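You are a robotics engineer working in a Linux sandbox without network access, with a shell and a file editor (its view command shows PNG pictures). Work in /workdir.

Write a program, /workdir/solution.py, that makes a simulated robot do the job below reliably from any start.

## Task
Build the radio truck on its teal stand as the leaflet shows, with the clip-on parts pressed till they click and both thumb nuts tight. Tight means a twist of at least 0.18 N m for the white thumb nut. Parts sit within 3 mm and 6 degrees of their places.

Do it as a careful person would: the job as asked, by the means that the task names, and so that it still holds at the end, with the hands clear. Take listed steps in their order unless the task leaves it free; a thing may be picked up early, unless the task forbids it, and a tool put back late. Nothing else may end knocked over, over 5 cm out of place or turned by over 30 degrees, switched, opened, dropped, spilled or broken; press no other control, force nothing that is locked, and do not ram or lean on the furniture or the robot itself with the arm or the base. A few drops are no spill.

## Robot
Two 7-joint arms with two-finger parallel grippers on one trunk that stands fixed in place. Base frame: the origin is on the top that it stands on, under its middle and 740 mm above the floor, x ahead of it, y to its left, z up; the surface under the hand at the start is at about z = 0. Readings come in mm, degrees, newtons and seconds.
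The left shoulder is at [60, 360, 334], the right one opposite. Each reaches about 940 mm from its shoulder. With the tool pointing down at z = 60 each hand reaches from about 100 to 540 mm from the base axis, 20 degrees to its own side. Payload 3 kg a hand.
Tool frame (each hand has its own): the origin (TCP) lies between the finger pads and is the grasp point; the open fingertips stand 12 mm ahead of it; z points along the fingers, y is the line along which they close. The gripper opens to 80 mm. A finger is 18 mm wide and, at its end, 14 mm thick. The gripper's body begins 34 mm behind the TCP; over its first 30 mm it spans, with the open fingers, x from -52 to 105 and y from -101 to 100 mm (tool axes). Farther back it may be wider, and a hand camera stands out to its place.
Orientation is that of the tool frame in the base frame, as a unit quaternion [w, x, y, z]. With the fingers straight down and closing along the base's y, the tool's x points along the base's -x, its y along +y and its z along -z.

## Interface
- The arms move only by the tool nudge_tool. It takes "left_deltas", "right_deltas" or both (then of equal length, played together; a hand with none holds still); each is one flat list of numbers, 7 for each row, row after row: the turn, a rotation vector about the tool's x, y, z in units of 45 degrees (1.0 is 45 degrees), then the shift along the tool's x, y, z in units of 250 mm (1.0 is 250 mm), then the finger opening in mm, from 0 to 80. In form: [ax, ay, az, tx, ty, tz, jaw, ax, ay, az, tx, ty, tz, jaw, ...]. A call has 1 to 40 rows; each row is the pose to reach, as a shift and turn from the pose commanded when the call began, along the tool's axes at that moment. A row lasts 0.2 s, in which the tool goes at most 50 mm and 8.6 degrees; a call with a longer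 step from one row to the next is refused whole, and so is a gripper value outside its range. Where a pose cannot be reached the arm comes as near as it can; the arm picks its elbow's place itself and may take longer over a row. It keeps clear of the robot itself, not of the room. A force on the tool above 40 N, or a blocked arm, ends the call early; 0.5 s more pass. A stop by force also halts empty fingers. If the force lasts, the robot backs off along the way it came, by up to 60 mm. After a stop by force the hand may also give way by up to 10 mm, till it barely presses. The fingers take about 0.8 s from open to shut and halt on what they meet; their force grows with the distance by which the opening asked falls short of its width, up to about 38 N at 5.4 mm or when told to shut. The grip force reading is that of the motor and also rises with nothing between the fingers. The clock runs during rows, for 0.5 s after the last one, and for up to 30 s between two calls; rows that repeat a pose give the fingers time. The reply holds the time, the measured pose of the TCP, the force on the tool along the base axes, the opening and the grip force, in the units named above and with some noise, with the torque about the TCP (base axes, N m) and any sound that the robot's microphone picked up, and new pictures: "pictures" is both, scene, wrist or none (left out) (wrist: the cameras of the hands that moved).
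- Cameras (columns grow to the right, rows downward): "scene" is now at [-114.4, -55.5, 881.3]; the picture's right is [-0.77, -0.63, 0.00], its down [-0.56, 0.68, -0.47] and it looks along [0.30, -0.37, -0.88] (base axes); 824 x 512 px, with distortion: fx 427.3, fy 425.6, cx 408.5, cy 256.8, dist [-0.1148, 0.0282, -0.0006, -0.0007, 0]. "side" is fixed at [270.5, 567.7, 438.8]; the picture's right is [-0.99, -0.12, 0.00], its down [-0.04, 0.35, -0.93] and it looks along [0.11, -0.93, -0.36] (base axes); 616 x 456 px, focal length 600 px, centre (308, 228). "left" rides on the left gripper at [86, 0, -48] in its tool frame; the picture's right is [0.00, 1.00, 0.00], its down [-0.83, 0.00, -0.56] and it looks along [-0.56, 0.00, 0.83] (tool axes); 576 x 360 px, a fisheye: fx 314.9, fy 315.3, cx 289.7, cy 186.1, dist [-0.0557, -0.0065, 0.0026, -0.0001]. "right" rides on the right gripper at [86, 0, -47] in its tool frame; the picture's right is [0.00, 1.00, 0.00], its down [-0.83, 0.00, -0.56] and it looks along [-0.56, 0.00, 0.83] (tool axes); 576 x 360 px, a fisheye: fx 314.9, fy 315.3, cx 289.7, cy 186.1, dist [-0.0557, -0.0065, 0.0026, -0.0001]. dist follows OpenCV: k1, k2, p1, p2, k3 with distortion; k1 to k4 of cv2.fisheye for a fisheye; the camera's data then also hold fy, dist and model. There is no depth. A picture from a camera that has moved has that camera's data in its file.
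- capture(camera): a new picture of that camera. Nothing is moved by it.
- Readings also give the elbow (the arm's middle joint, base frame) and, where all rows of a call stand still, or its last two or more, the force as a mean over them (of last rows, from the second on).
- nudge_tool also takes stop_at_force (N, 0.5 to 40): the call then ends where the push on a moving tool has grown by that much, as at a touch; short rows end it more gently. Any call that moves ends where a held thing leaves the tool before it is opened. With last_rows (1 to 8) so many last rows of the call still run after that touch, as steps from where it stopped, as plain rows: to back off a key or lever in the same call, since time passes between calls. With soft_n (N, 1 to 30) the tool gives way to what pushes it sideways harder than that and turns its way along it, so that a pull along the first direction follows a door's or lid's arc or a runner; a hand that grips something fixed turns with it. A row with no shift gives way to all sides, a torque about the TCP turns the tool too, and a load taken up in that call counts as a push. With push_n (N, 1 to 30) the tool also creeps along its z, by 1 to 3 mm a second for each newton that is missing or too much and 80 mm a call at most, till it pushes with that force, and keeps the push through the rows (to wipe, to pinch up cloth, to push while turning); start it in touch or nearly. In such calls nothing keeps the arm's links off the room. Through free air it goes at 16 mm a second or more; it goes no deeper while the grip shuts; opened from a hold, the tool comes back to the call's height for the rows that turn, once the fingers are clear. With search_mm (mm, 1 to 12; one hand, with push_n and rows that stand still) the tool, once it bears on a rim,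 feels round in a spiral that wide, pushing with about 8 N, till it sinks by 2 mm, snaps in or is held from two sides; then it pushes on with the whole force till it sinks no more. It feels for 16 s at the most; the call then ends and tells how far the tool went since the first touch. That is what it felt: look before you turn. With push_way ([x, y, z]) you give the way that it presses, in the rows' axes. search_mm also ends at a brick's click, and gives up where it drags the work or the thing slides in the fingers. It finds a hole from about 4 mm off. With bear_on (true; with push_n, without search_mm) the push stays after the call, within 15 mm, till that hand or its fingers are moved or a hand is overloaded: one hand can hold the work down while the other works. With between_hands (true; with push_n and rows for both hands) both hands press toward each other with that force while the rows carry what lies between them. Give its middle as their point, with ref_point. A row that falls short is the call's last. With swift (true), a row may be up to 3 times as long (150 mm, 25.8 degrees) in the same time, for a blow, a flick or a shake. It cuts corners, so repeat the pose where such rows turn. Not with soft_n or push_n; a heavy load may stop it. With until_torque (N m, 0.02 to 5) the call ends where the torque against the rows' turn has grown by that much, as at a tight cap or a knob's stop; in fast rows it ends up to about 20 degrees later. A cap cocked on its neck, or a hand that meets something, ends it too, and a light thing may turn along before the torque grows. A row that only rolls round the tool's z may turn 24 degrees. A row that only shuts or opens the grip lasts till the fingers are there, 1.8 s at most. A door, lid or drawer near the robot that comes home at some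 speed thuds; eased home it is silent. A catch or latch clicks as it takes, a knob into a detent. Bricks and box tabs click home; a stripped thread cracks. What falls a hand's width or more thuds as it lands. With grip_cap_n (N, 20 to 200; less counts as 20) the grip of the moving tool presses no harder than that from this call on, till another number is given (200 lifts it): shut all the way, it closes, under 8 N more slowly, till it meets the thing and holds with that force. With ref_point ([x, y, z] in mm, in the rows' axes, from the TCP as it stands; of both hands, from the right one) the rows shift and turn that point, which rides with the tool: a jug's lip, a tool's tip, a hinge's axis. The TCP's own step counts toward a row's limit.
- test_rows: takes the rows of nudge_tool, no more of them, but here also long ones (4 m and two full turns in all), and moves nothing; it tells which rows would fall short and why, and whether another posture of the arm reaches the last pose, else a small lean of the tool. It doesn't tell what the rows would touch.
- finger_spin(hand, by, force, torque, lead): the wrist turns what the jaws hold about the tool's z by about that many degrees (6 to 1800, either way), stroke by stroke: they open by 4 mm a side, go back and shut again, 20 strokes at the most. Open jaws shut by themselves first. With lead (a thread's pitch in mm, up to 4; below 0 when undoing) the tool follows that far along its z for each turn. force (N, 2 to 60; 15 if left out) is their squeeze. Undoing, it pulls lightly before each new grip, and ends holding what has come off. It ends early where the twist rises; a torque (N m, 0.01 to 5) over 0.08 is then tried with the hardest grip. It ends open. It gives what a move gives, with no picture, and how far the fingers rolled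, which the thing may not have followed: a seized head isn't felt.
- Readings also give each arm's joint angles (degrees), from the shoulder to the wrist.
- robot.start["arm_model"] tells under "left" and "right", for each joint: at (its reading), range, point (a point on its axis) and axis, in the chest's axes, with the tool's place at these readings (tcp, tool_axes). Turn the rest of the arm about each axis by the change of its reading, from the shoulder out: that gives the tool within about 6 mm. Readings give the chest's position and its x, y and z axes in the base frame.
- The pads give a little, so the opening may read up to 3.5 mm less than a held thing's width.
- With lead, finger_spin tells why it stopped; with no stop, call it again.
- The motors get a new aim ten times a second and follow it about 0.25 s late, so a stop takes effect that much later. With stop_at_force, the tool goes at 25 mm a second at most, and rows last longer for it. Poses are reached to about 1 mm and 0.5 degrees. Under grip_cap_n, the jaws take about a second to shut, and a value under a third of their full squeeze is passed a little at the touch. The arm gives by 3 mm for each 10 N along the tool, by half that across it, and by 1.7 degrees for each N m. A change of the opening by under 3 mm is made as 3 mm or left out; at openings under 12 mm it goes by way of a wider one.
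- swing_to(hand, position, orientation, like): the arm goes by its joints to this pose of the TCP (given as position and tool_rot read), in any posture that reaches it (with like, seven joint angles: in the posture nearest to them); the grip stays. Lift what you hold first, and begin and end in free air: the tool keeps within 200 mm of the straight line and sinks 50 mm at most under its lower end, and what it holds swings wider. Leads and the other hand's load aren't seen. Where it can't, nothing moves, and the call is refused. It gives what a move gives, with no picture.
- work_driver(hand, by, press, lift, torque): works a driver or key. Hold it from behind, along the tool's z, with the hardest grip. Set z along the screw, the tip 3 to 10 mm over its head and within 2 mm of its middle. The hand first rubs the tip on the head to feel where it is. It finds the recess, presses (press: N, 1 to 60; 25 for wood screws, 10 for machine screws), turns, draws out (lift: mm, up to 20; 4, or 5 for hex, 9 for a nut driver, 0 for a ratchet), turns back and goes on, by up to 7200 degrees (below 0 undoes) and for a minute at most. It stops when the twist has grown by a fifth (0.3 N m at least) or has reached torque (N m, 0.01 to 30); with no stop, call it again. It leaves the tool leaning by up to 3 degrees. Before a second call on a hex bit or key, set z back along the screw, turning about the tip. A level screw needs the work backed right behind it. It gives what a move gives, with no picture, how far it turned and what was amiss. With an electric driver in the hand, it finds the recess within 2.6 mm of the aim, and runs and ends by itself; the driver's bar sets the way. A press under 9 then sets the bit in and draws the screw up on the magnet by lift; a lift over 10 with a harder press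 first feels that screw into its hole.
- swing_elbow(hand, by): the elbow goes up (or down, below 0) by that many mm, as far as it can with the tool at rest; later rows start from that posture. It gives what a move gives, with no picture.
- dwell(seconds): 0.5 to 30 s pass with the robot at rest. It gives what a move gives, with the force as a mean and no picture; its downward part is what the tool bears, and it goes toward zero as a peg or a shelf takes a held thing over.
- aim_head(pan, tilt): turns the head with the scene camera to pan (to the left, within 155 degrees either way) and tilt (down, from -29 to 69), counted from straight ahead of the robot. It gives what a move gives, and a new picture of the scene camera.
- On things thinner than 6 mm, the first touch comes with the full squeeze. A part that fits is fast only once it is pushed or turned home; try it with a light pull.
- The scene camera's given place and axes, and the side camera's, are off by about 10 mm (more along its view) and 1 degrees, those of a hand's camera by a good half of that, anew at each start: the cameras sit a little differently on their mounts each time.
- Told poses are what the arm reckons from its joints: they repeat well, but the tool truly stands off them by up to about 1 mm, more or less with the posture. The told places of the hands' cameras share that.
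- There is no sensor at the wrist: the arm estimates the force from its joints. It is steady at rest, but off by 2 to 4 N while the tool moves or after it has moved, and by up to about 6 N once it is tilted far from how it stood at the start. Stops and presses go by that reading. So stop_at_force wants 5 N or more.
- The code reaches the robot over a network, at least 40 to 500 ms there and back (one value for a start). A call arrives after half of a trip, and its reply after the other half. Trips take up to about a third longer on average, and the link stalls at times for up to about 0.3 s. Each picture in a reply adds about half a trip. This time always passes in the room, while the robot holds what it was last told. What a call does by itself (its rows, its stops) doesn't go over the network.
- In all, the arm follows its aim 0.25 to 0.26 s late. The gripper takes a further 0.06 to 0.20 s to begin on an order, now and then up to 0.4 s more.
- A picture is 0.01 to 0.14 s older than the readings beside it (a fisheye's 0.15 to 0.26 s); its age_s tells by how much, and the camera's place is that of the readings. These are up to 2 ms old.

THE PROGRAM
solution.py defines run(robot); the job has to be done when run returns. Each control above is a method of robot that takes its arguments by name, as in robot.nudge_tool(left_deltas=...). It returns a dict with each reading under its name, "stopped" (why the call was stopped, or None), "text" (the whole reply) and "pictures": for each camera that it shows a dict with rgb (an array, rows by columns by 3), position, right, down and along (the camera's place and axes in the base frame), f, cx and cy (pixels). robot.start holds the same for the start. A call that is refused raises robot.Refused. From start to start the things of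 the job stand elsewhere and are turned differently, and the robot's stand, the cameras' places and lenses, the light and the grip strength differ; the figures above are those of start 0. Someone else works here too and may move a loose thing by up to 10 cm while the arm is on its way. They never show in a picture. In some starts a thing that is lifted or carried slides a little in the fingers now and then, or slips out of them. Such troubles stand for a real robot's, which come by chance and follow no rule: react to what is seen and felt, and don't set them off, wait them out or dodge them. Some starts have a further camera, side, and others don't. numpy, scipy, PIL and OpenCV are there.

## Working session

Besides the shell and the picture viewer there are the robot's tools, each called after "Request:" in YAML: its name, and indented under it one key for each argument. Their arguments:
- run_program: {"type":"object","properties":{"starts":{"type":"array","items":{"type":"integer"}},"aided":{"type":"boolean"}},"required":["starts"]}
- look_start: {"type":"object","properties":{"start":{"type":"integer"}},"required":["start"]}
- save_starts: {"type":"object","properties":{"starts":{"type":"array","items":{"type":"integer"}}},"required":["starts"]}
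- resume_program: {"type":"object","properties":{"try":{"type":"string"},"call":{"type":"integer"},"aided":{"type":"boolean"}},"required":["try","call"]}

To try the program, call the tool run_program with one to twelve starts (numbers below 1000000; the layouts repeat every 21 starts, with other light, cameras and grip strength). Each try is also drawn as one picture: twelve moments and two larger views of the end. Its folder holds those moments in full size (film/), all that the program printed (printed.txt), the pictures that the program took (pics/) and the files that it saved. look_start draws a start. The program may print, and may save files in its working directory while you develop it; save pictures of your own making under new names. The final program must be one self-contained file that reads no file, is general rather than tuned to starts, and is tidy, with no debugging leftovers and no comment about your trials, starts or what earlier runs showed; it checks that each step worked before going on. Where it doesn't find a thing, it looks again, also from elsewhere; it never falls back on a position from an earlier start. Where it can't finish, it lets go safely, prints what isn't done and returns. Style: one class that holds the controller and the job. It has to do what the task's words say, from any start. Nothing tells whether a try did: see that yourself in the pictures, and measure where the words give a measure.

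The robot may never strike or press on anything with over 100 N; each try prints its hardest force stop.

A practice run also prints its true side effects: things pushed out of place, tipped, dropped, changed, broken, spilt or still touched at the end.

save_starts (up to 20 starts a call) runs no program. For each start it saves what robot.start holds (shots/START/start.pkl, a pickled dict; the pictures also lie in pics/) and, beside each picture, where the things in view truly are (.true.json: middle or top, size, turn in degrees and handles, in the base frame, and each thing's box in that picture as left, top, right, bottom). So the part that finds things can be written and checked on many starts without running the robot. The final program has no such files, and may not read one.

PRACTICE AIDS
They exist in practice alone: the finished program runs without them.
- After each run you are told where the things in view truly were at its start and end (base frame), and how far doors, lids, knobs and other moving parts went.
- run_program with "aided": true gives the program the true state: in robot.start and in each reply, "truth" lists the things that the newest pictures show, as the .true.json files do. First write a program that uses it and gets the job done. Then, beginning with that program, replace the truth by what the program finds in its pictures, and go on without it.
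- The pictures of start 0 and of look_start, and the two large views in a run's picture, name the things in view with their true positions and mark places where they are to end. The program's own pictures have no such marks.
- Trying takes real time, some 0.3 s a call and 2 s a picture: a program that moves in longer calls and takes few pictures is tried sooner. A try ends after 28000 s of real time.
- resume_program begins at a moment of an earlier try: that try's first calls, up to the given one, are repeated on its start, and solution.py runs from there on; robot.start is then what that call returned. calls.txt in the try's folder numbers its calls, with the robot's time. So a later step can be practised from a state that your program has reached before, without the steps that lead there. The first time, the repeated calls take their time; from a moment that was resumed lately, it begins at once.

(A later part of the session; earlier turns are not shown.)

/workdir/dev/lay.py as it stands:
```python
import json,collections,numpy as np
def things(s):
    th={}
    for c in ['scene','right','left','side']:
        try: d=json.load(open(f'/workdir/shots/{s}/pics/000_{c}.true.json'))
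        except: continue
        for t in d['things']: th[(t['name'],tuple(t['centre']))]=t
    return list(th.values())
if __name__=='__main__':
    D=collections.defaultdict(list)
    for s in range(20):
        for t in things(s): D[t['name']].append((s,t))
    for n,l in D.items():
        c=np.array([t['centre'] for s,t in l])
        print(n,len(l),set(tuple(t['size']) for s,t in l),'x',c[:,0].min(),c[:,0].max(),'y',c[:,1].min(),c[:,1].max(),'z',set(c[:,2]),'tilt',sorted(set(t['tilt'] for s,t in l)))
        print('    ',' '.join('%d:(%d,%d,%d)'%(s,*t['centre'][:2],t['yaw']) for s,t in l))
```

```bash
cd /workdir; cat dev/ex.py; cat solution.py
```

```text
"exploration harness"
from sol import *
import pickle, os, re
from lay import things
SH={k:make_shape(v) for k,v in SOLIDS.items()}
np.set_printoptions(suppress=True,precision=2,linewidth=200)
def q2T(p,q):
    T=shift(*p); T[:3,:3]=Rotation.from_quat(q,scalar_first=True).as_matrix(); return T
def show(T): return '%s %s'%(T[:3,3].round(2),Rotation.from_matrix(T[:3,:3]).as_euler('ZYX',degrees=True).round(2))
def grasp(x=0,y=0,z=0,yaw=0,tilt=0):
    "tool frame in the part's frame; yaw 0: closing along y, camera to -x; tilt>0 raises the camera"
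    return shift(x,y,z)@turn('z',yaw)@DOWN@turn('y',tilt)
class Ex:
    def __init__(s,robot,state=None,h='left'):
        s.r=robot; s.last=dict(robot.start); s.h=h; s.n=0
        if state: s.S=pickle.load(open(f'/workdir/dev/st_{state}.pkl','rb'))
        else: s.S=Record(chain={h:make_chain(robot.start,h) for h in('left','right')},jaw={'left':80.,'right':80.},X={},P={},G=None)
    def save(s,state): pickle.dump(s.S,open(f'/workdir/dev/st_{state}.pkl','wb'))
    def take(s,r):
        s.last.update(r); return r
    def tool(s): return q2T(s.last[s.h+'_position'],s.last[s.h+'_tool_rot'])
    def q(s): return np.array(s.last[s.h+'_joint angles'])
    def go(s,goal=None,jaw=None,step=45,rot=8,hold=0,**kw):
        h=s.h; T=s.tool()
        if jaw is not None: s.S.jaw[h]=float(jaw)
        d=np.zeros(6) if goal is None else untwist(inv(T)@goal)
        n=int(max(1,np.ceil(norm(d[:3])/step),np.ceil(norm(d[3:])/rot)))
        rows=[[*(d[3:]*k/n/45),*(d[:3]*k/n/250),s.S.jaw[h]] for k in range(1,n+1)]; rows+=[rows[-1]]*hold
        kw.setdefault('pictures','none')
        r=s.take(s.r.nudge_tool(**{h+'_deltas':[float(x) for row in rows[:40] for x in row]},**kw))
        if n>40 and not r['stopped']: return s.go(goal,jaw,step,rot,hold,**kw)
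        if goal is not None and (r['stopped'] or apart(s.tool(),goal)[0]>3) and 'stop_at_force' not in kw: s.say('!! miss %.1f'%apart(s.tool(),goal)[0])
        return r
    def up(s,dz,**kw): return s.go(shift(z=dz)@s.tool(),**kw)
    def press(s,f,n=6,**kw):
        return s.go(hold=n-1,push_n=f,push_way=[float(x) for x in -s.tool()[2,:3]],**kw)
    def say(s,tag=''):
        l=s.last; h=s.h
        extra=[x for x in l['text'].split('\n') if not re.match(r'(left|right|chest|head|clock|picture)',x)]
        print(tag,'|',l[h+'_position'],'F',l[h+'_contact_force'],'M',l[h+'_moment'],'w',l[h+'_gripper_width'],'g',l[h+'_grasp_force'],extra)
    def swing(s,goal,like=None):
        ch=s.S.chain[s.h]; seed=upright_posture(ch,goal) if like is None else np.array([like],float)
        q,e=solve(ch,goal,seed,seed)
        if e[0]>1: print('no ik',show(goal),q); raise RuntimeError
        return s.take(s.r.swing_to(hand=s.h,position=goal[:3,3].tolist(),orientation=Rotation.from_matrix(goal[:3,:3]).as_quat(scalar_first=True).tolist(),like=q[0].tolist()))
    def park(s,h):
        h0=s.h; s.h=h; q=np.array([0,-15,0,60,0,90,0.]); T=tool_of(s.S.chain[h],q)[0]
        s.take(s.r.swing_to(hand=h,position=T[:3,3].tolist(),orientation=Rotation.from_matrix(T[:3,:3]).as_quat(scalar_first=True).tolist(),like=q.tolist())); s.h=h0
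    def look(s,goal=None,**kw):
        r=s.go(goal,hold=2,pictures='wrist',**kw); v=make_view(r['pictures'][s.h],s.S.X[s.h]); v.tool=s.tool()
        v.blockers=[(make_shape(finger_solids(r[s.h+'_gripper_width'])),v.tool)]
        return v
    def over(s,goal,z=150):
        T=s.tool()
        if T[2,3]<z: s.up(z-T[2,3])
        G=goal.copy(); G[2,3]=max(z,goal[2,3]); return G
    def draw(s,view,items,name):
        im=cv2.resize(np.clip(255*(view.rgb[:,:,::-1]/np.percentile(view.rgb,99))**0.7,0,255).astype(np.uint8),None,fx=2,fy=2,interpolation=cv2.INTER_CUBIC)
        for k,T in items:
            P,_=seen_edges(view,SH[k],T,[(SH[a],b) for a,b in items if b is not T],most=1500)
            for p in (project(view,P)+0.5)*2-0.5: cv2.circle(im,(int(p[0]*16),int(p[1]*16)),10,(255,0,255),-1,cv2.LINE_AA,4)
        cv2.imwrite(name+'.png',im)
    def locate(s,k,T,G,rise=45,tag=None,spread=(4,4,.7,.3,.3,4)):
        "swing over the grasp, two looks, refit"
        s.swing(s.over(T@G)); vs=[]
        Tg=T@G; back=-Tg[:3,0]*[1,1,0]
        vs.append(s.look(shift(*(back*15))@shift(z=rise+25)@Tg)); vs.append(s.look(shift(z=rise)@Tg))
        T2=fit(vs,[(SH[k],np.eye(4))],search(vs,SH[k],T,15,[0] if k in('nut','beacon','aerial','spare wheel') else range(-4,5,2)),spread)
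        print('located',k,show(T2),'moved',untwist(inv(T)@T2),'support %.2f'%support(vs,SH[k],T2)[0]); s.draw(vs[-1],[(k,T2)],'loc_'+(tag or k).replace(' ','_')); return T2
    def pick(s,k,T,G,width,rise=45,open_=None,**kw):
        T=s.locate(k,T,G,rise,**kw); Tg=T@G
        s.go(shift(z=rise)@Tg,jaw=min(80,open_ or width+14),hold=2); s.go(Tg,step=20,hold=1); s.go(Tg,jaw=0,hold=5); s.say('gripped '+k)
        s.S.G=inv(T)@s.tool(); s.S.G0=G; s.up(rise,step=20); return T
    def inhand(s,k,v,others=()):
        T=v.tool@inv(s.S.G0)
        T2=fit([v],[(SH[k],np.eye(4))],T,(2,.5,2,.7,3,.7),axes=v.tool[:3,:3],others=others)
        print('in hand',k,untwist(inv(T)@T2)); return T2
def truth(n,name,k,R=None,near=None):
    ts=[t for t in things(n) if t['name']==name]
    t=ts[0] if near is None else min(ts,key=lambda t:np.hypot(*(np.array(t['centre'][:2])-near)))
    T=turn('z',t['yaw']) if R is None else turn('z',t['yaw'])@R
    T[:3,3]=np.array(t['centre'])-T[:3,:3]@SH[k].middle; T[2,3]-=apply(T,SH[k].corners)[:,2].min(); return T
def unload(e):
    T=e.tool(); f=np.array(e.last.get(e.h+'_mean force',e.last[e.h+'_contact_force']))@T[:3,:3]
    e.go(T@shift(*(f*[.15,.15,.3]))); 
def truckfit(e,v,held=()):
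    S=e.S; mem=[(SH[k],T) for k,T in S.on]
    C=fit([v],mem,S.P['chassis'],(1.5,1.5,1,.3,.3,.7),others=[(SH[k],T) for k,T in held]); print('truck moved',untwist(inv(S.P['chassis'])@C)); return C
def steps(e,n,dz=.6):
    for i in range(n):
        e.go(shift(z=-dz)@e.tool(),hold=2); e.say('step')
def settle(e,goal,n=4,quiet=False):
    for i in range(n):
        e.go(goal,step=10,hold=1); d=untwist(inv(goal)@e.tool())
        if not quiet: print('  settle',d)
        if norm(d[:3])<0.2 and norm(d[3:])<0.25: break
import sys; sys.path.insert(0,'/workdir/dev')
from ex import *
def run(robot):
    e=Ex(robot,'a'); S=e.S; C=S.P['chassis']; S.on=[('chassis',np.eye(4))]; S.jaw['left']=0
    G=S.G0=grasp(z=17.5,yaw=0); L=shift(37,0,8); D=C@L@G
    settle(e,shift(z=25)@D)
    v=e.look(); H=e.inhand('receiver',v); C=truckfit(e,v,[('receiver',H)]); e.draw(v,[('receiver',H),('chassis',C)],'h1')
    D=C@L@inv(H)@v.tool; print('seat',show(D))
    D[:3,:3]=(C@L@G)[:3,:3]; D[:2,3]=324.65,-36.7
    settle(e,shift(z=5)@D); e.say('above')
    for f in (4,6,8,10,13,16,20,24,28):
        e.press(f,n=8); e.say(f)
        if 'snap' in e.last['text']: break
```

View /workdir/start0/pics/000_scene.png

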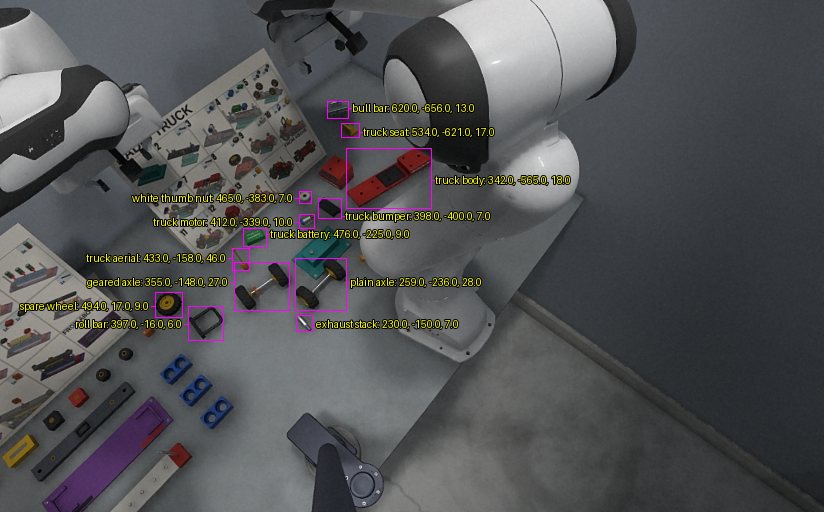

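```bash
cd /workdir; ls runs runs/* pics start0 start0/pics shots/3 shots/3/pics | head -150; cat dev/lay.py dev/data.py; cat runs/016_start3/calls.txt | tail -60
```

```text
pics:

runs:
002_start1
003_start1
004_start1
005_start1
006_start1
007_start1
008_start1
009_start1
010_start1
011_start3
012_start3
013_start3
014_start3
015_start3
016_start3
017_start3

runs/002_start1:
pics

runs/003_start1:
calls.txt
film
film.png
pics
printed.txt
solution.py

runs/004_start1:
calls.txt
film
film.png
log.pkl
pics
printed.txt
solution.py

runs/005_start1:
calls.txt
film
film.png
log.pkl
pics
printed.txt
solution.py

runs/006_start1:
calls.txt
film
film.png
pics
printed.txt
solution.py

runs/007_start1:
calls.txt
film
film.png
log.pkl
pics
printed.txt
solution.py

runs/008_start1:
calls.txt
film
film.png
log.pkl
pics
printed.txt
solution.py

runs/009_start1:
calls.txt
film
film.png
log.pkl
pics
printed.txt
solution.py

runs/010_start1:
calls.txt
film
film.png
pics
printed.txt
solution.py

runs/011_start3:
calls.txt
film
film.png
log.pkl
pics
printed.txt
solution.py

runs/012_start3:
calls.txt
film
film.png
loc_seat.png
loc_stand.png
pics
printed.txt
solution.py

runs/013_start3:
calls.txt
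film
film.png
h1.png
h2.png
h3.png
loc_chassis.png
loc_seat.png
loc_stand.png
pics
printed.txt
solution.py

runs/014_start3:
calls.txt
film
film.png
h0.png
h3.png
h4.png
loc_aerial.png
loc_chassis.png
loc_seat.png
loc_stand.png
pics
printed.txt
solution.py

runs/015_start3:
calls.txt
film
film.png
h4.png
pics
printed.txt
sc.png
solution.py

import json,collections,numpy as np
def things(s):
    th={}
    for c in ['scene','right','left','side']:
        try: d=json.load(open(f'/workdir/shots/{s}/pics/000_{c}.true.json'))
        except: continue
        for t in d['things']: th[(t['name'],tuple(t['centre']))]=t
    return list(th.values())
if __name__=='__main__':
    D=collections.defaultdict(list)
    for s in range(20):
        for t in things(s): D[t['name']].append((s,t))
    for n,l in D.items():
        c=np.array([t['centre'] for s,t in l])
        print(n,len(l),set(tuple(t['size']) for s,t in l),'x',c[:,0].min(),c[:,0].max(),'y',c[:,1].min(),c[:,1].max(),'z',set(c[:,2]),'tilt',sorted(set(t['tilt'] for s,t in l)))
        print('    ',' '.join('%d:(%d,%d,%d)'%(s,*t['centre'][:2],t['yaw']) for s,t in l))
from geo import *
import os
def stand(p):
    return [box(-p['a'],p['a'],-p['b'],p['b'],0,p['h'],'teal'),box(-p['c'],p['c'],-p['d'],p['d'],p['h'],p['H'],'teal'),
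      peg(-p['x'],0,p['H'],p['h1'],p['r1'],'steel'),peg(p['x'],0,p['H'],p['h1'],p['r2'],'steel')]+[peg(i*p['sx'],j*p['sy'],p['h'],p['h']+p['sh'],p['sr'],'steel') for i in(-1,1) for j in (-1,1)]
SP=dict(a=59.7,b=39.8,h=5.6,c=41.7,d=18.8,H=33,x=25,h1=39.8,r1=4.9,r2=2.9,sx=53,sy=33,sh=1,sr=2.7)
def log(n):
    import glob
    return pickle.load(open(glob.glob(f'/workdir/runs/{n:03d}_*/log.pkl')[0],'rb'))
L1=[l for n in (4,5,8,9) for l in log(n)]; L3=log(11)
for l in L1: l['key']=l['hand']+'1'
for l in L3: l['key']=l['hand']+'3'
from scipy.optimize import least_squares
def rough(pics):
    U=np.array([[np.cos(a),np.sin(a)] for a in np.arange(16)*np.pi/8]); H=[]; V=Shape(stand(SP)).V[:16]; C=[]
    for p in pics:
        hsv=cv2.cvtColor(p['rgb'],cv2.COLOR_RGB2HSV); m=((abs(hsv[...,0].astype(int)-90)<12)&(hsv[...,1]>75)&(hsv[...,2]>25)).astype(np.uint8)
        m=cv2.morphologyEx(m,cv2.MORPH_OPEN,np.ones((3,3)))
        n,lab,st,ce=cv2.connectedComponentsWithStats(m); k=1+st[1:,4].argmax(); ys,xs=np.nonzero(lab==k)
        H.append((np.c_[xs,ys]@U.T).max(0)); C.append(Cam(p).onz(ce[k],10)[0])
    def res(v):
        T=frame((v[6],v[7],0),rz(v[8]))
        return np.concatenate([(corrected(p,twist(v)).proj(app(T,V))@U.T).max(0)-h for p,h in zip(pics,H)]+[v[:3]/8,v[3:6]/0.015])
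    v=least_squares(res,np.r_[np.zeros(6),np.median(C,0)[:2],-90],loss='soft_l1',x_scale=[1,1,1,.01,.01,.01,1,1,1]).x
    return twist(v),frame((v[6],v[7],0),rz(v[8]))
if os.path.exists('X.pkl'): X=pickle.load(open('X.pkl','rb'))
else:
    X={k:np.eye(4) for k in('left1','right1','left3')}
    poses={'left1':frame([325,0,0],rz(-90)),'right1':frame([325,0,0],rz(-90)),'left3':frame([312,0,0],rz(-90))}
    views=[(l['pic'],l['key'],l['key']) for l in L1+L3 if l['tag']=='cal']
    for k in X: X[k],poses[k]=rough([v[0] for v in views if v[1]==k]); print(X[k][:3,3],poses[k][:3,3])
    bundle(stand,SP,[],views,poses,X,free_X=X,reaches=(6,4,3,2,2))
    bundle(stand,SP,list(SP),views,dict(poses),dict(X),free_X=X,reaches=(3,2,2,2,2),dof=(0,1,2,5))
    pickle.dump(X,open('X.pkl','wb'))
def top(l,T,z,x0,x1,y0,y1,res,grid=10):
    cam=corrected(l['pic'],X[l['key']]); a=np.arange(x0,x1,res); b=np.arange(y1,y0,-res); A,B=np.meshgrid(a,b)
    uv=cam.proj(app(T,np.c_[A.ravel(),B.ravel(),np.full(A.size,z)])).reshape(*A.shape,2).astype(np.float32)
    im=cv2.remap(cam.rgb,uv[...,0],uv[...,1],cv2.INTER_CUBIC)[:,:,::-1]
    im=np.clip(255*(im/np.percentile(im,97))**0.8,0,255).astype(np.uint8).copy()
    for v in range(int(np.ceil(x0/grid))*grid,int(x1),grid): u=int((v-x0)/res); cv2.line(im,(u,0),(u,8),(0,255,255)); cv2.putText(im,str(v),(u-10,20),0,0.36,(0,0,255))
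    for v in range(int(np.ceil(y0/grid))*grid,int(y1),grid): u=int((y1-v)/res); cv2.line(im,(0,u),(8,u),(0,255,255)); cv2.putText(im,str(v),(10,u+3),0,0.36,(0,0,255))
    return im
31 49.9 s nudge_tool
32 55.5 s swing_to
33 56.7 s nudge_tool
34 58.0 s nudge_tool
35 59.4 s nudge_tool
36 61.0 s nudge_tool
37 62.9 s nudge_tool
38 64.2 s nudge_tool
39 65.4 s nudge_tool
40 68.6 s nudge_tool
41 69.4 s nudge_tool
42 72.4 s nudge_tool
43 75.0 s nudge_tool
44 76.4 s nudge_tool
45 78.2 s nudge_tool
46 80.0 s nudge_tool
47 81.4 s nudge_tool
48 82.4 s nudge_tool
49 84.2 s nudge_tool
50 86.9 s nudge_tool
51 87.9 s nudge_tool
52 89.1 s nudge_tool
53 90.0 s nudge_tool
54 92.6 s swing_to
55 94.0 s nudge_tool
56 95.3 s nudge_tool
57 96.8 s nudge_tool
58 98.2 s nudge_tool
59 100.0 s nudge_tool
60 101.2 s nudge_tool
61 102.2 s nudge_tool
62 104.4 s nudge_tool
63 105.8 s nudge_tool
64 107.1 s nudge_tool
65 108.3 s nudge_tool
66 109.5 s nudge_tool
67 110.8 s nudge_tool
68 112.0 s nudge_tool
69 113.2 s nudge_tool
70 114.4 s nudge_tool
71 115.6 s nudge_tool
72 116.8 s nudge_tool
73 118.0 s nudge_tool
74 119.2 s nudge_tool
75 120.4 s nudge_tool
76 121.6 s nudge_tool
77 122.8 s nudge_tool
78 124.0 s nudge_tool
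79 125.2 s nudge_tool
80 126.4 s nudge_tool
81 127.6 s nudge_tool
82 128.8 s nudge_tool
83 130.1 s nudge_tool
84 131.3 s nudge_tool
85 132.5 s nudge_tool
86 133.7 s nudge_tool
87 134.5 s nudge_tool
88 136.5 s nudge_tool
89 137.5 s nudge_tool
90 138.8 s nudge_tool
```

```bash
cd /workdir; cat dev/leaf.py; ls dev/*.png | head -80; cat runs/014_start3/solution.py; cat runs/016_start3/solution.py | head -40; python3 -c "
import sys; sys.path.insert(0,'dev')
from lay import things
for t in things(3): print(t['name'],t['centre'],t['yaw'],t['tilt'])
"
```

```text
from cam import *
import glob
fs=sorted(glob.glob('../runs/003_start1/pics/0*_left.png'))[1:]
up=np.array([0.53,0,0.85]); outs=[]
for f in fs:
    c=load(f[:-4]); d=c.R[:,2]
    # virtual pinhole, upright
    n=np.array([0.85,0,-0.53]); t=(np.array([537,0,0])-c.p)@n/(d@n); ctr=c.p+t*d
    a=np.arange(-62,62,0.2); b=np.arange(62,-62,-0.2)
    A,B=np.meshgrid(a,b); P=ctr+A.reshape(-1,1)*[0,-1,0]+B.reshape(-1,1)*up
    uv=c.proj(P).reshape(*A.shape,2).astype(np.float32)
    im=cv2.remap(c.rgb,uv[...,0],uv[...,1],cv2.INTER_LANCZOS4)[:,:,::-1]
    im=np.clip(im.astype(float)*235/np.percentile(im,97),0,255).astype(np.uint8)
    outs.append(im)
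o=outs[:5]+outs[5:10][::-1]+outs[10:]
cv2.imwrite('../m1.png',np.vstack([np.hstack(o[1:3]),np.hstack(o[3:5])]))
cv2.imwrite('../m2.png',np.vstack([np.hstack(o[5:7]),np.hstack(o[7:9])]))
cv2.imwrite('../m3.png',np.vstack([np.hstack(o[9:11]),np.hstack(o[11:13])]))
cv2.imwrite('../m4.png',np.vstack([np.hstack(o[13:15]),np.hstack([o[0],o[0]])]))
import sys; sys.path.insert(0,'/workdir/dev')
from ex import *
def run(robot):
    e=Ex(robot); S=e.S; S.X['left']=pickle.load(open('/workdir/dev/X.pkl','rb'))['left3']
    e.park('right'); e.swing(shift(350,0,300)@DOWN)
    St=S.P['stand']=e.locate('stand',shift(324,0,0)@turn('z',-90),grasp(z=70,yaw=90))
    G=grasp(z=34,x=-6); T=e.pick("seat",truth(3,"truck seat","seat"),G,30)
    D=shift(200,150,0)@turn('z',-20)@G; e.go(e.over(D)); e.go(shift(z=.5)@D); e.go(jaw=60,hold=3); e.up(100,jaw=80); S.P['seat']=D@inv(G)
    G=grasp(z=88,yaw=90); T=e.pick("aerial",truth(3,"truck aerial","aerial"),G,8)
    e.draw(v:=e.look(),[('aerial',e.inhand('aerial',v))],'h0')
    D=shift(430,330,0)@turn('z',-95)@G; e.go(e.over(D,200)); e.go(shift(z=.5)@D); e.go(jaw=30,hold=3); e.up(100,jaw=80); S.P['aerial']=D@inv(G)
    G=grasp(x=-28,z=15,yaw=0,tilt=0); T=e.pick('chassis',truth(3,'truck chassis','chassis'),G,52,rise=70)
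    e.up(60)
    D=St@shift(z=33)@G
    e.go(shift(0,50,0)@e.tool()@inv(G)@turn('z',90)@G)
    e.go(e.over(D))
    e.go(shift(z=9)@D,step=10); e.say('above'); print(D[:3,3])
    e.go(shift(z=-3)@D,step=3,stop_at_force=6); e.say('down')
    e.press(15); e.say('press15')
    e.press(28); e.say('press28')
    e.go(shift(z=8)@e.tool(),step=2); e.go(shift(z=3)@e.tool(),step=2,stop_at_force=8); e.say('pull')
    e.press(20); e.say('press20')
    e.go(jaw=75,hold=3); e.up(80,jaw=80)
    v=e.look(); C=S.P['chassis']=fit([v],[(SH['chassis'],np.eye(4))],St@shift(z=33),(1,1,2,1,1,1)); print('chassis',untwist(inv(St)@C)); e.draw(v,[('chassis',C),('stand',St)],'h3')
    e.save('a')
    e.go(C@grasp(x=-110,z=60),jaw=0); e.go(C@grasp(x=-110,z=24),hold=2)
    for f in (4,8,15,25): e.press(f); e.say('end %d'%f)
    e.draw(e.look(),[('chassis',C)],'h4')
    e.up(80); v=e.look(); C2=fit([v],[(SH['chassis'],np.eye(4))],C,(1,1,2,1,1,1)); print('chassis',untwist(inv(St)@C2))
import sys; sys.path.insert(0,'/workdir/dev')
from ex import *
def run(robot):
    e=Ex(robot,'a'); S=e.S; C=S.P['chassis']; S.on=[('chassis',np.eye(4))]
    G=grasp(z=17.5,yaw=0); T=e.pick('receiver',truth(3,'radio receiver','receiver'),G,32)
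    L=shift(37,0,8); D=C@L@G; e.go(e.over(D))
    v=e.look(shift(z=25)@D); H=e.inhand('receiver',v); C=truckfit(e,v,[('receiver',H)]); e.draw(v,[('receiver',H),('chassis',C)],'h1')
    D=C@L@inv(H)@v.tool; print('seat z',D[:3,3])
    e.go(shift(z=6)@D,step=10,hold=1); e.say('above')
    steps(e,22,.8)
    unload(e); e.say('unloaded'); e.go(jaw=45,hold=3); e.up(50,jaw=60)
    v=e.look(); C=truckfit(e,v); H=fit([v],[(SH['receiver'],np.eye(4))],C@L,(1,1,2,1,1,1)); print('on truck',untwist(inv(C@L)@H)); e.draw(v,[('receiver',H),('chassis',C)],'h2')
    S.on.append(('receiver',L)); e.save('b')
truck chassis [255.0, -206.0, 33.0] 89.0 0
truck battery [454.0, -135.0, 9.0] 172.0 0
plain axle [510.0, 281.0, 27.0] 166.0 0
geared axle [220.0, 255.0, 27.0] 111.0 0
truck body [352.0, -249.0, 18.0] -96.0 0
spare wheel [393.0, 221.0, 9.0] 73.0 0
truck motor [87.0, 35.0, 10.0] -165.0 0
radio receiver [471.0, 98.0, 8.0] -148.0 0
truck bumper [488.0, -226.0, 7.0] 163.0 0
bull bar [422.0, -440.0, 13.0] 18.0 90
white thumb nut [113.0, -71.0, 7.0] -133.0 0
white thumb nut [388.0, 154.0, 7.0] 152.0 0
truck seat [339.0, -95.0, 17.0] 25.0 0
roll bar [452.0, -49.0, 6.0] -119.0 97
truck aerial [359.0, 88.0, 46.0] -95.0 0
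exhaust stack [112.0, -168.0, 7.0] -55.0 90ls: cannot access 'dev/*.png': No such file or directory
```

View /workdir/m1.png

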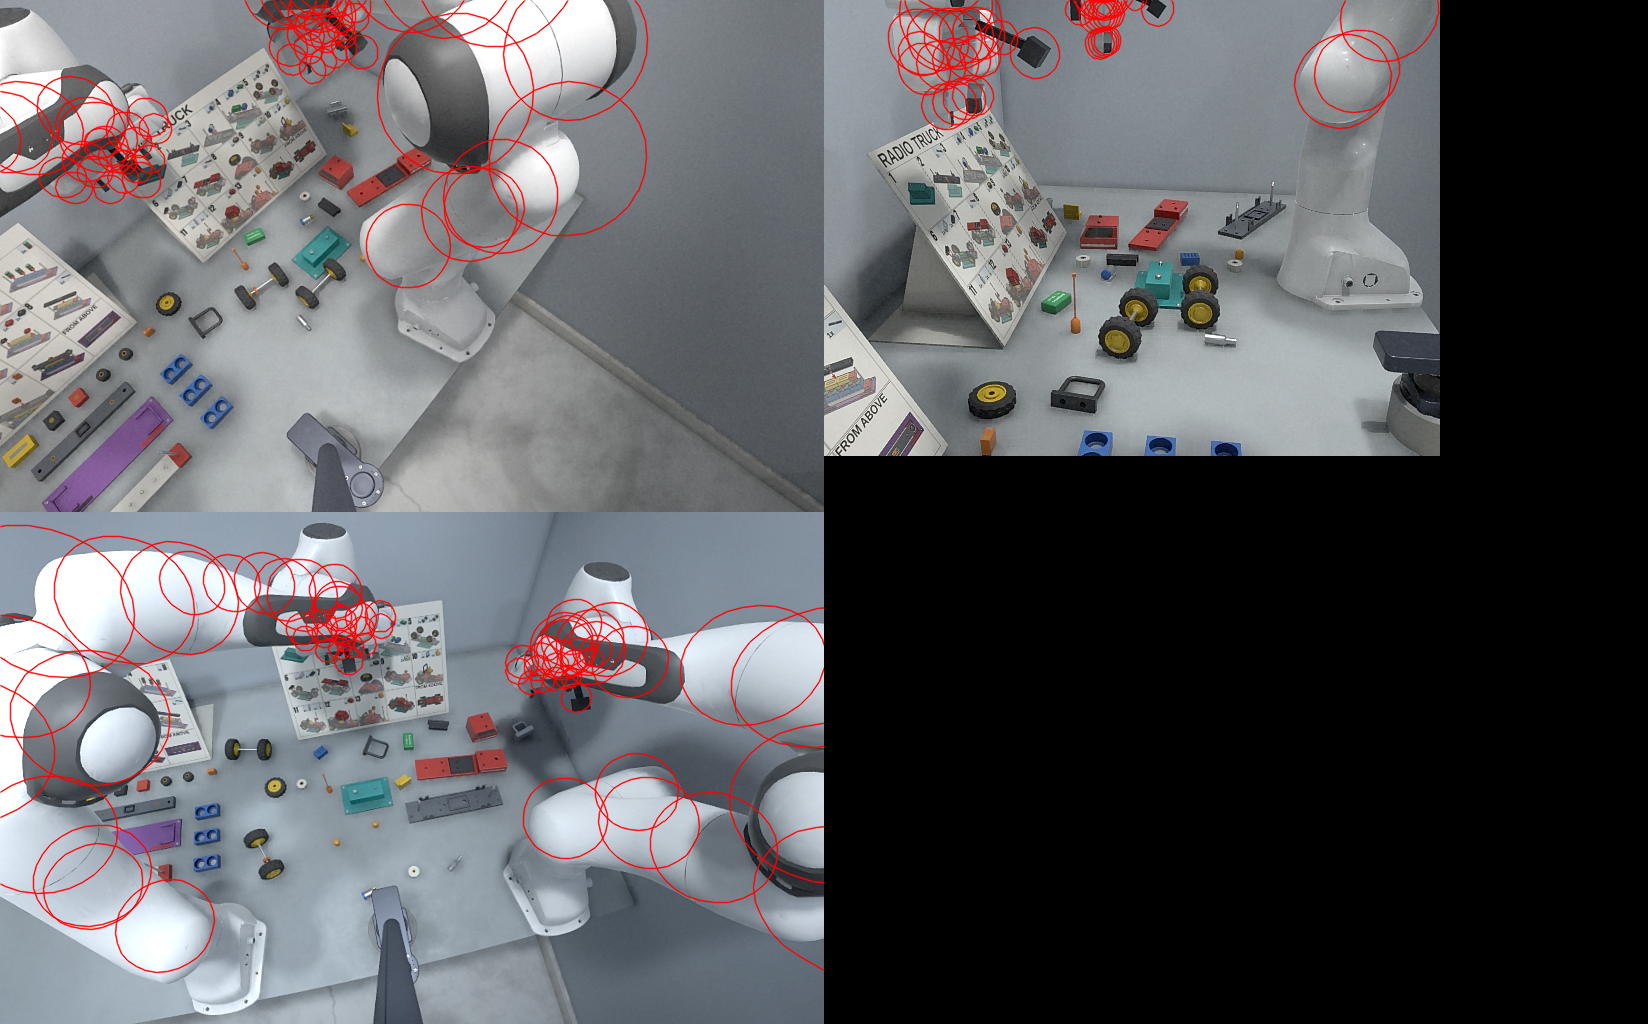

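View /workdir/m3.png

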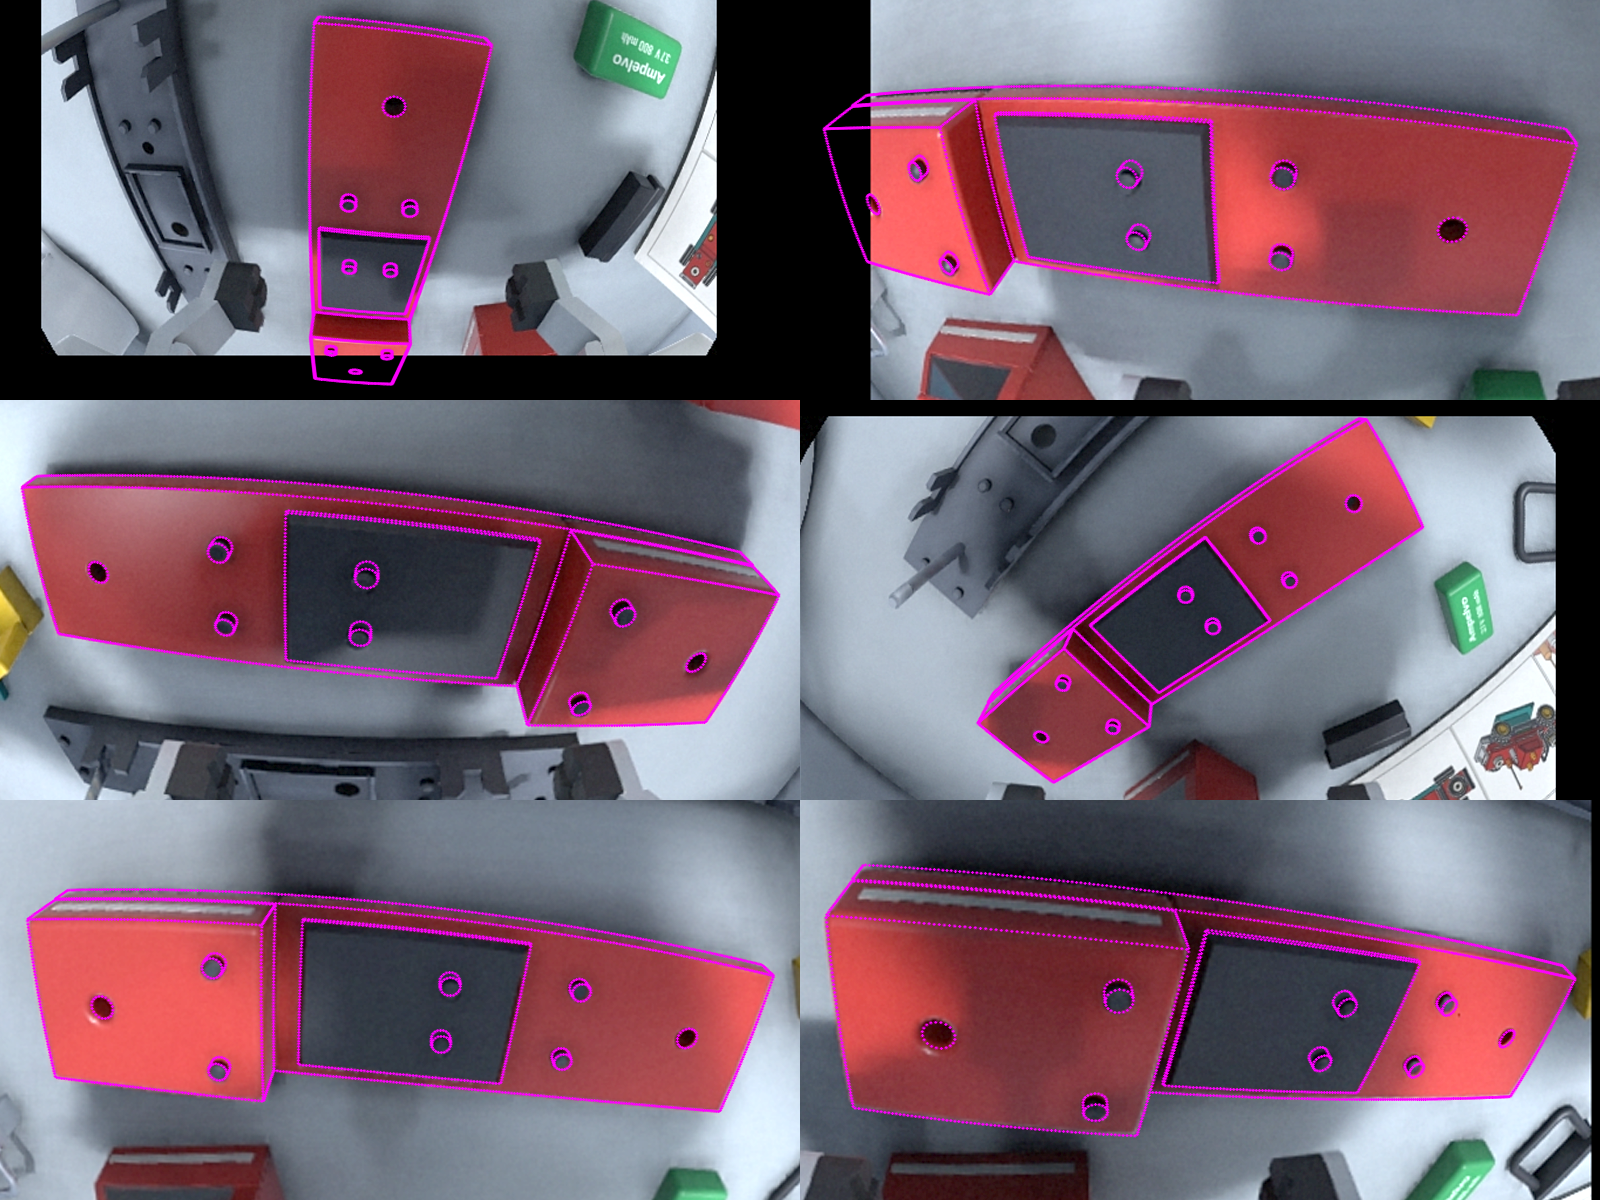

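```bash
cd /workdir/dev; sed -e "s#'../m\([1-4]\).png'#'../leaf\1.png'#" leaf.py > leaf2.py; python3 leaf2.py; cd ..; python3 -c "
import cv2,numpy as np
a=[cv2.imread(f'leaf{i}.png') for i in (1,2,3,4)]
print([x.shape for x in a])
im=np.vstack([np.hstack(a[:2]),np.hstack(a[2:])]); cv2.imwrite('m1.png',cv2.resize(im,None,fx=0.7,fy=0.7,interpolation=cv2.INTER_AREA))"
```

```text
[(1240, 1240, 3), (1240, 1240, 3), (1240, 1240, 3), (1240, 1240, 3)]
```

View /workdir/m1.png

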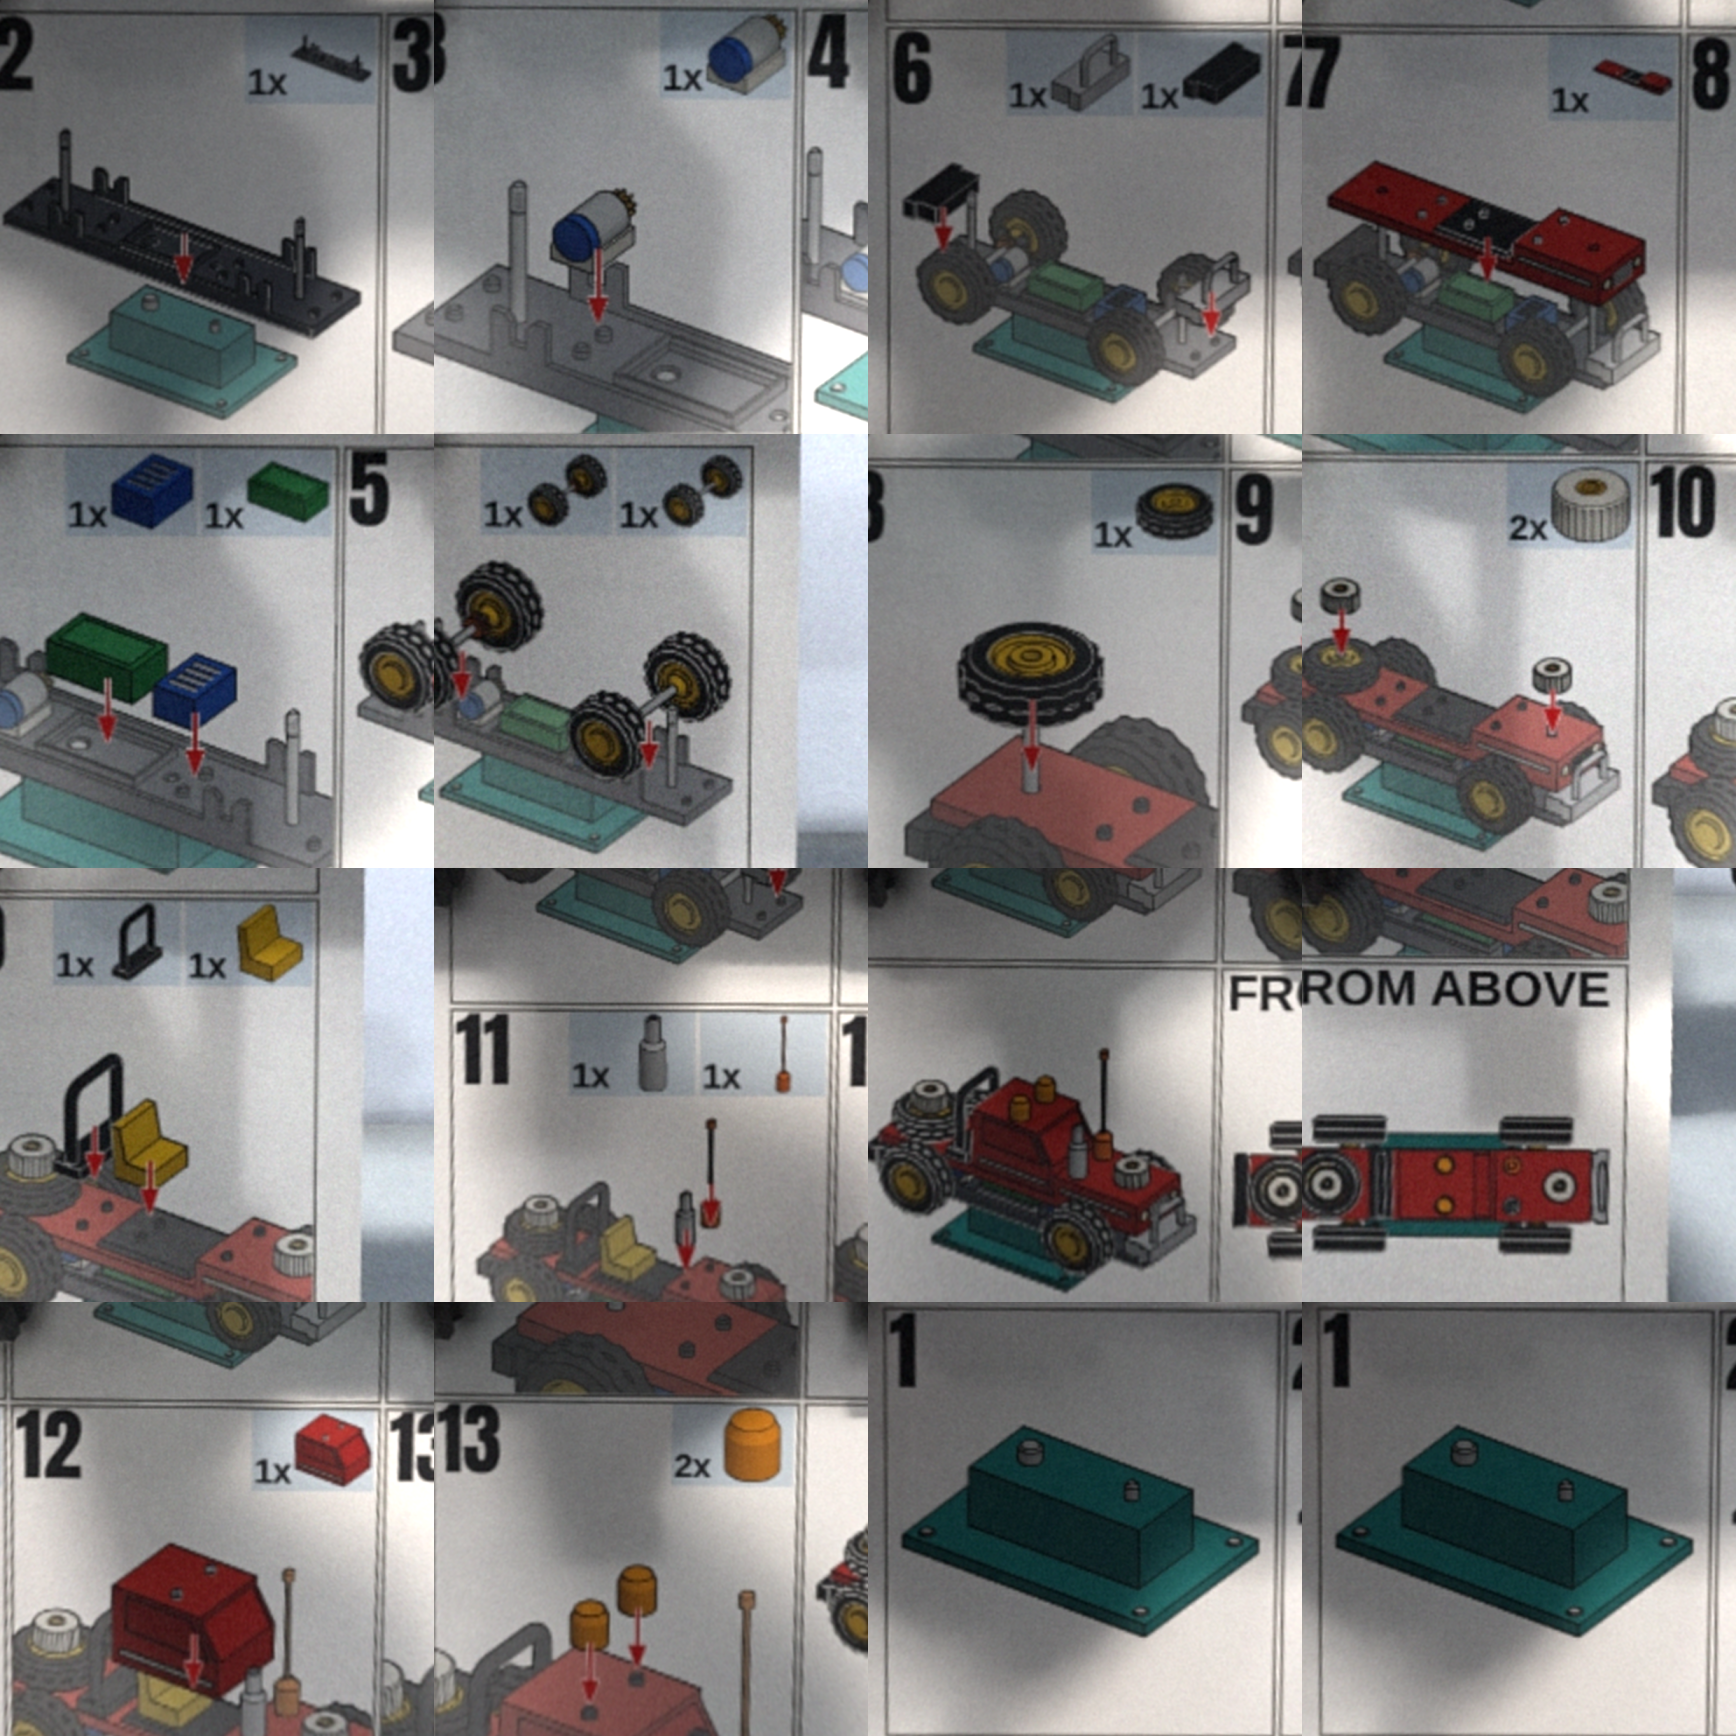

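```bash
cd /workdir/dev; cat t_b.py; cat cam.py | head -45
```

```text
from ex import *
from cam import Cam
ims=[]
for s in (0,3):
    st=pickle.load(open(f'/workdir/shots/{s}/start.pkl','rb'))
    for cn in ('scene',)+(('side',) if 'side' in st['pictures'] and s==0 else ()):
        c=Cam(st['pictures'][cn]); im=np.clip(255*(c.rgb[:,:,::-1]/200.)**0.7,0,255).astype(np.uint8).copy()
        for h in('left','right'):
            ch=make_chain(st,h); B=arm_balls(ch); P=ball_centres(ch,B,st[h+'_joint angles'])[0]
            for p,r in zip(P,B.radius):
                d=unit(p-c.p); 
                if d@c.R[:,2]<0.55: continue
                u=unit(np.cross(d,[0,0,1])); v=np.cross(d,u); a=np.linspace(0,6.28,30)
                cv2.polylines(im,[c.proj(p+r*(np.outer(np.cos(a),u)+np.outer(np.sin(a),v))).astype(np.int32)],True,(0,0,255),1,cv2.LINE_AA)
        ims.append(im)
from geo import sheet
sheet(ims,2,'../m1.png')
st=pickle.load(open(f'/workdir/shots/3/start.pkl','rb')); ch=make_chain(st,'left')
qs=np.array([[68,33.5,4,110.2,-3.6,36.5,-196.2],[77.4,18.6,-10.6,124.6,5.6,37.4,-117.9],[77.3,-2,-24.9,152.8,-1.9,29.1,-35.9]])
T=tool_of(ch,qs)
for i in(0,1): print(follow(ch,qs[i],between(T[i],T[i+1],np.linspace(0,1,15)))[0][-1],qs[i+1])
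import numpy as np, cv2, json, pickle
class Cam:
    def __init__(s, d):
        s.p=np.array(d['position'],float)
        R=np.array([d['right'],d['down'],d['along']],float).T
        u,_,vt=np.linalg.svd(R); s.R=u@vt
        s.K=np.array([[d['f'],0,d['cx']],[0,d.get('fy',d['f']),d['cy']],[0,0,1]],float)
        s.model=d.get('model'); s.dist=np.array(d.get('dist',[0,0,0,0,0]),float)
        s.rgb=d.get('rgb')
    def proj(s,P):
        P=np.atleast_2d(np.array(P,float)); q=(P-s.p)@s.R
        if s.model=='fisheye':
            r=np.hypot(q[:,0],q[:,1]); th=np.arctan2(r,q[:,2]); k=s.dist
            td=th*(1+k[0]*th**2+k[1]*th**4+k[2]*th**6+k[3]*th**8)
            xy=q[:,:2]*(td/np.maximum(r,1e-9))[:,None]
            return xy*[s.K[0,0],s.K[1,1]]+s.K[:2,2]
        return cv2.projectPoints(q,np.zeros(3),np.zeros(3),s.K,s.dist)[0].reshape(-1,2)
    def ray(s,uv):
        uv=np.atleast_2d(np.array(uv,float))
        if s.model=='fisheye':
            xy=(uv-s.K[:2,2])/[s.K[0,0],s.K[1,1]]; td=np.hypot(*xy.T); th=td.copy(); k=s.dist
            for _ in range(12): th=td/(1+k[0]*th**2+k[1]*th**4+k[2]*th**6+k[3]*th**8)
            d=np.c_[xy*(np.sin(th)/np.maximum(td,1e-9))[:,None],np.cos(th)]
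        else:
            xy=cv2.undistortPoints(uv.reshape(-1,1,2),s.K,s.dist).reshape(-1,2)
            d=np.c_[xy,np.ones(len(xy))]; d/=np.linalg.norm(d,axis=1)[:,None]
        return d@s.R.T
    def onz(s,uv,z=0):
        d=s.ray(uv); return s.p+d*((z-s.p[2])/d[:,2])[:,None]
def load(base):
    d=json.load(open(base+'.json')); d['rgb']=cv2.imread(base+'.png')[:,:,::-1].copy(); return Cam(d)
def tri(cams,uvs):
    A=np.zeros((3,3)); b=np.zeros(3)
    for c,uv in zip(cams,uvs):
        d=c.ray(uv)[0]; M=np.eye(3)-np.outer(d,d); A+=M; b+=M@c.p
    return np.linalg.solve(A,b)
def ortho(c,x0,x1,y0,y1,res,z=0):
    xs=np.arange(x1,x0,-res); ys=np.arange(y1,y0,-res)
    X,Y=np.meshgrid(xs,ys,indexing='ij')
    uv=c.proj(np.c_[X.ravel(),Y.ravel(),np.full(X.size,z)]).reshape(*X.shape,2).astype(np.float32)
    return cv2.remap(c.rgb,uv[...,0],uv[...,1],cv2.INTER_CUBIC)
```

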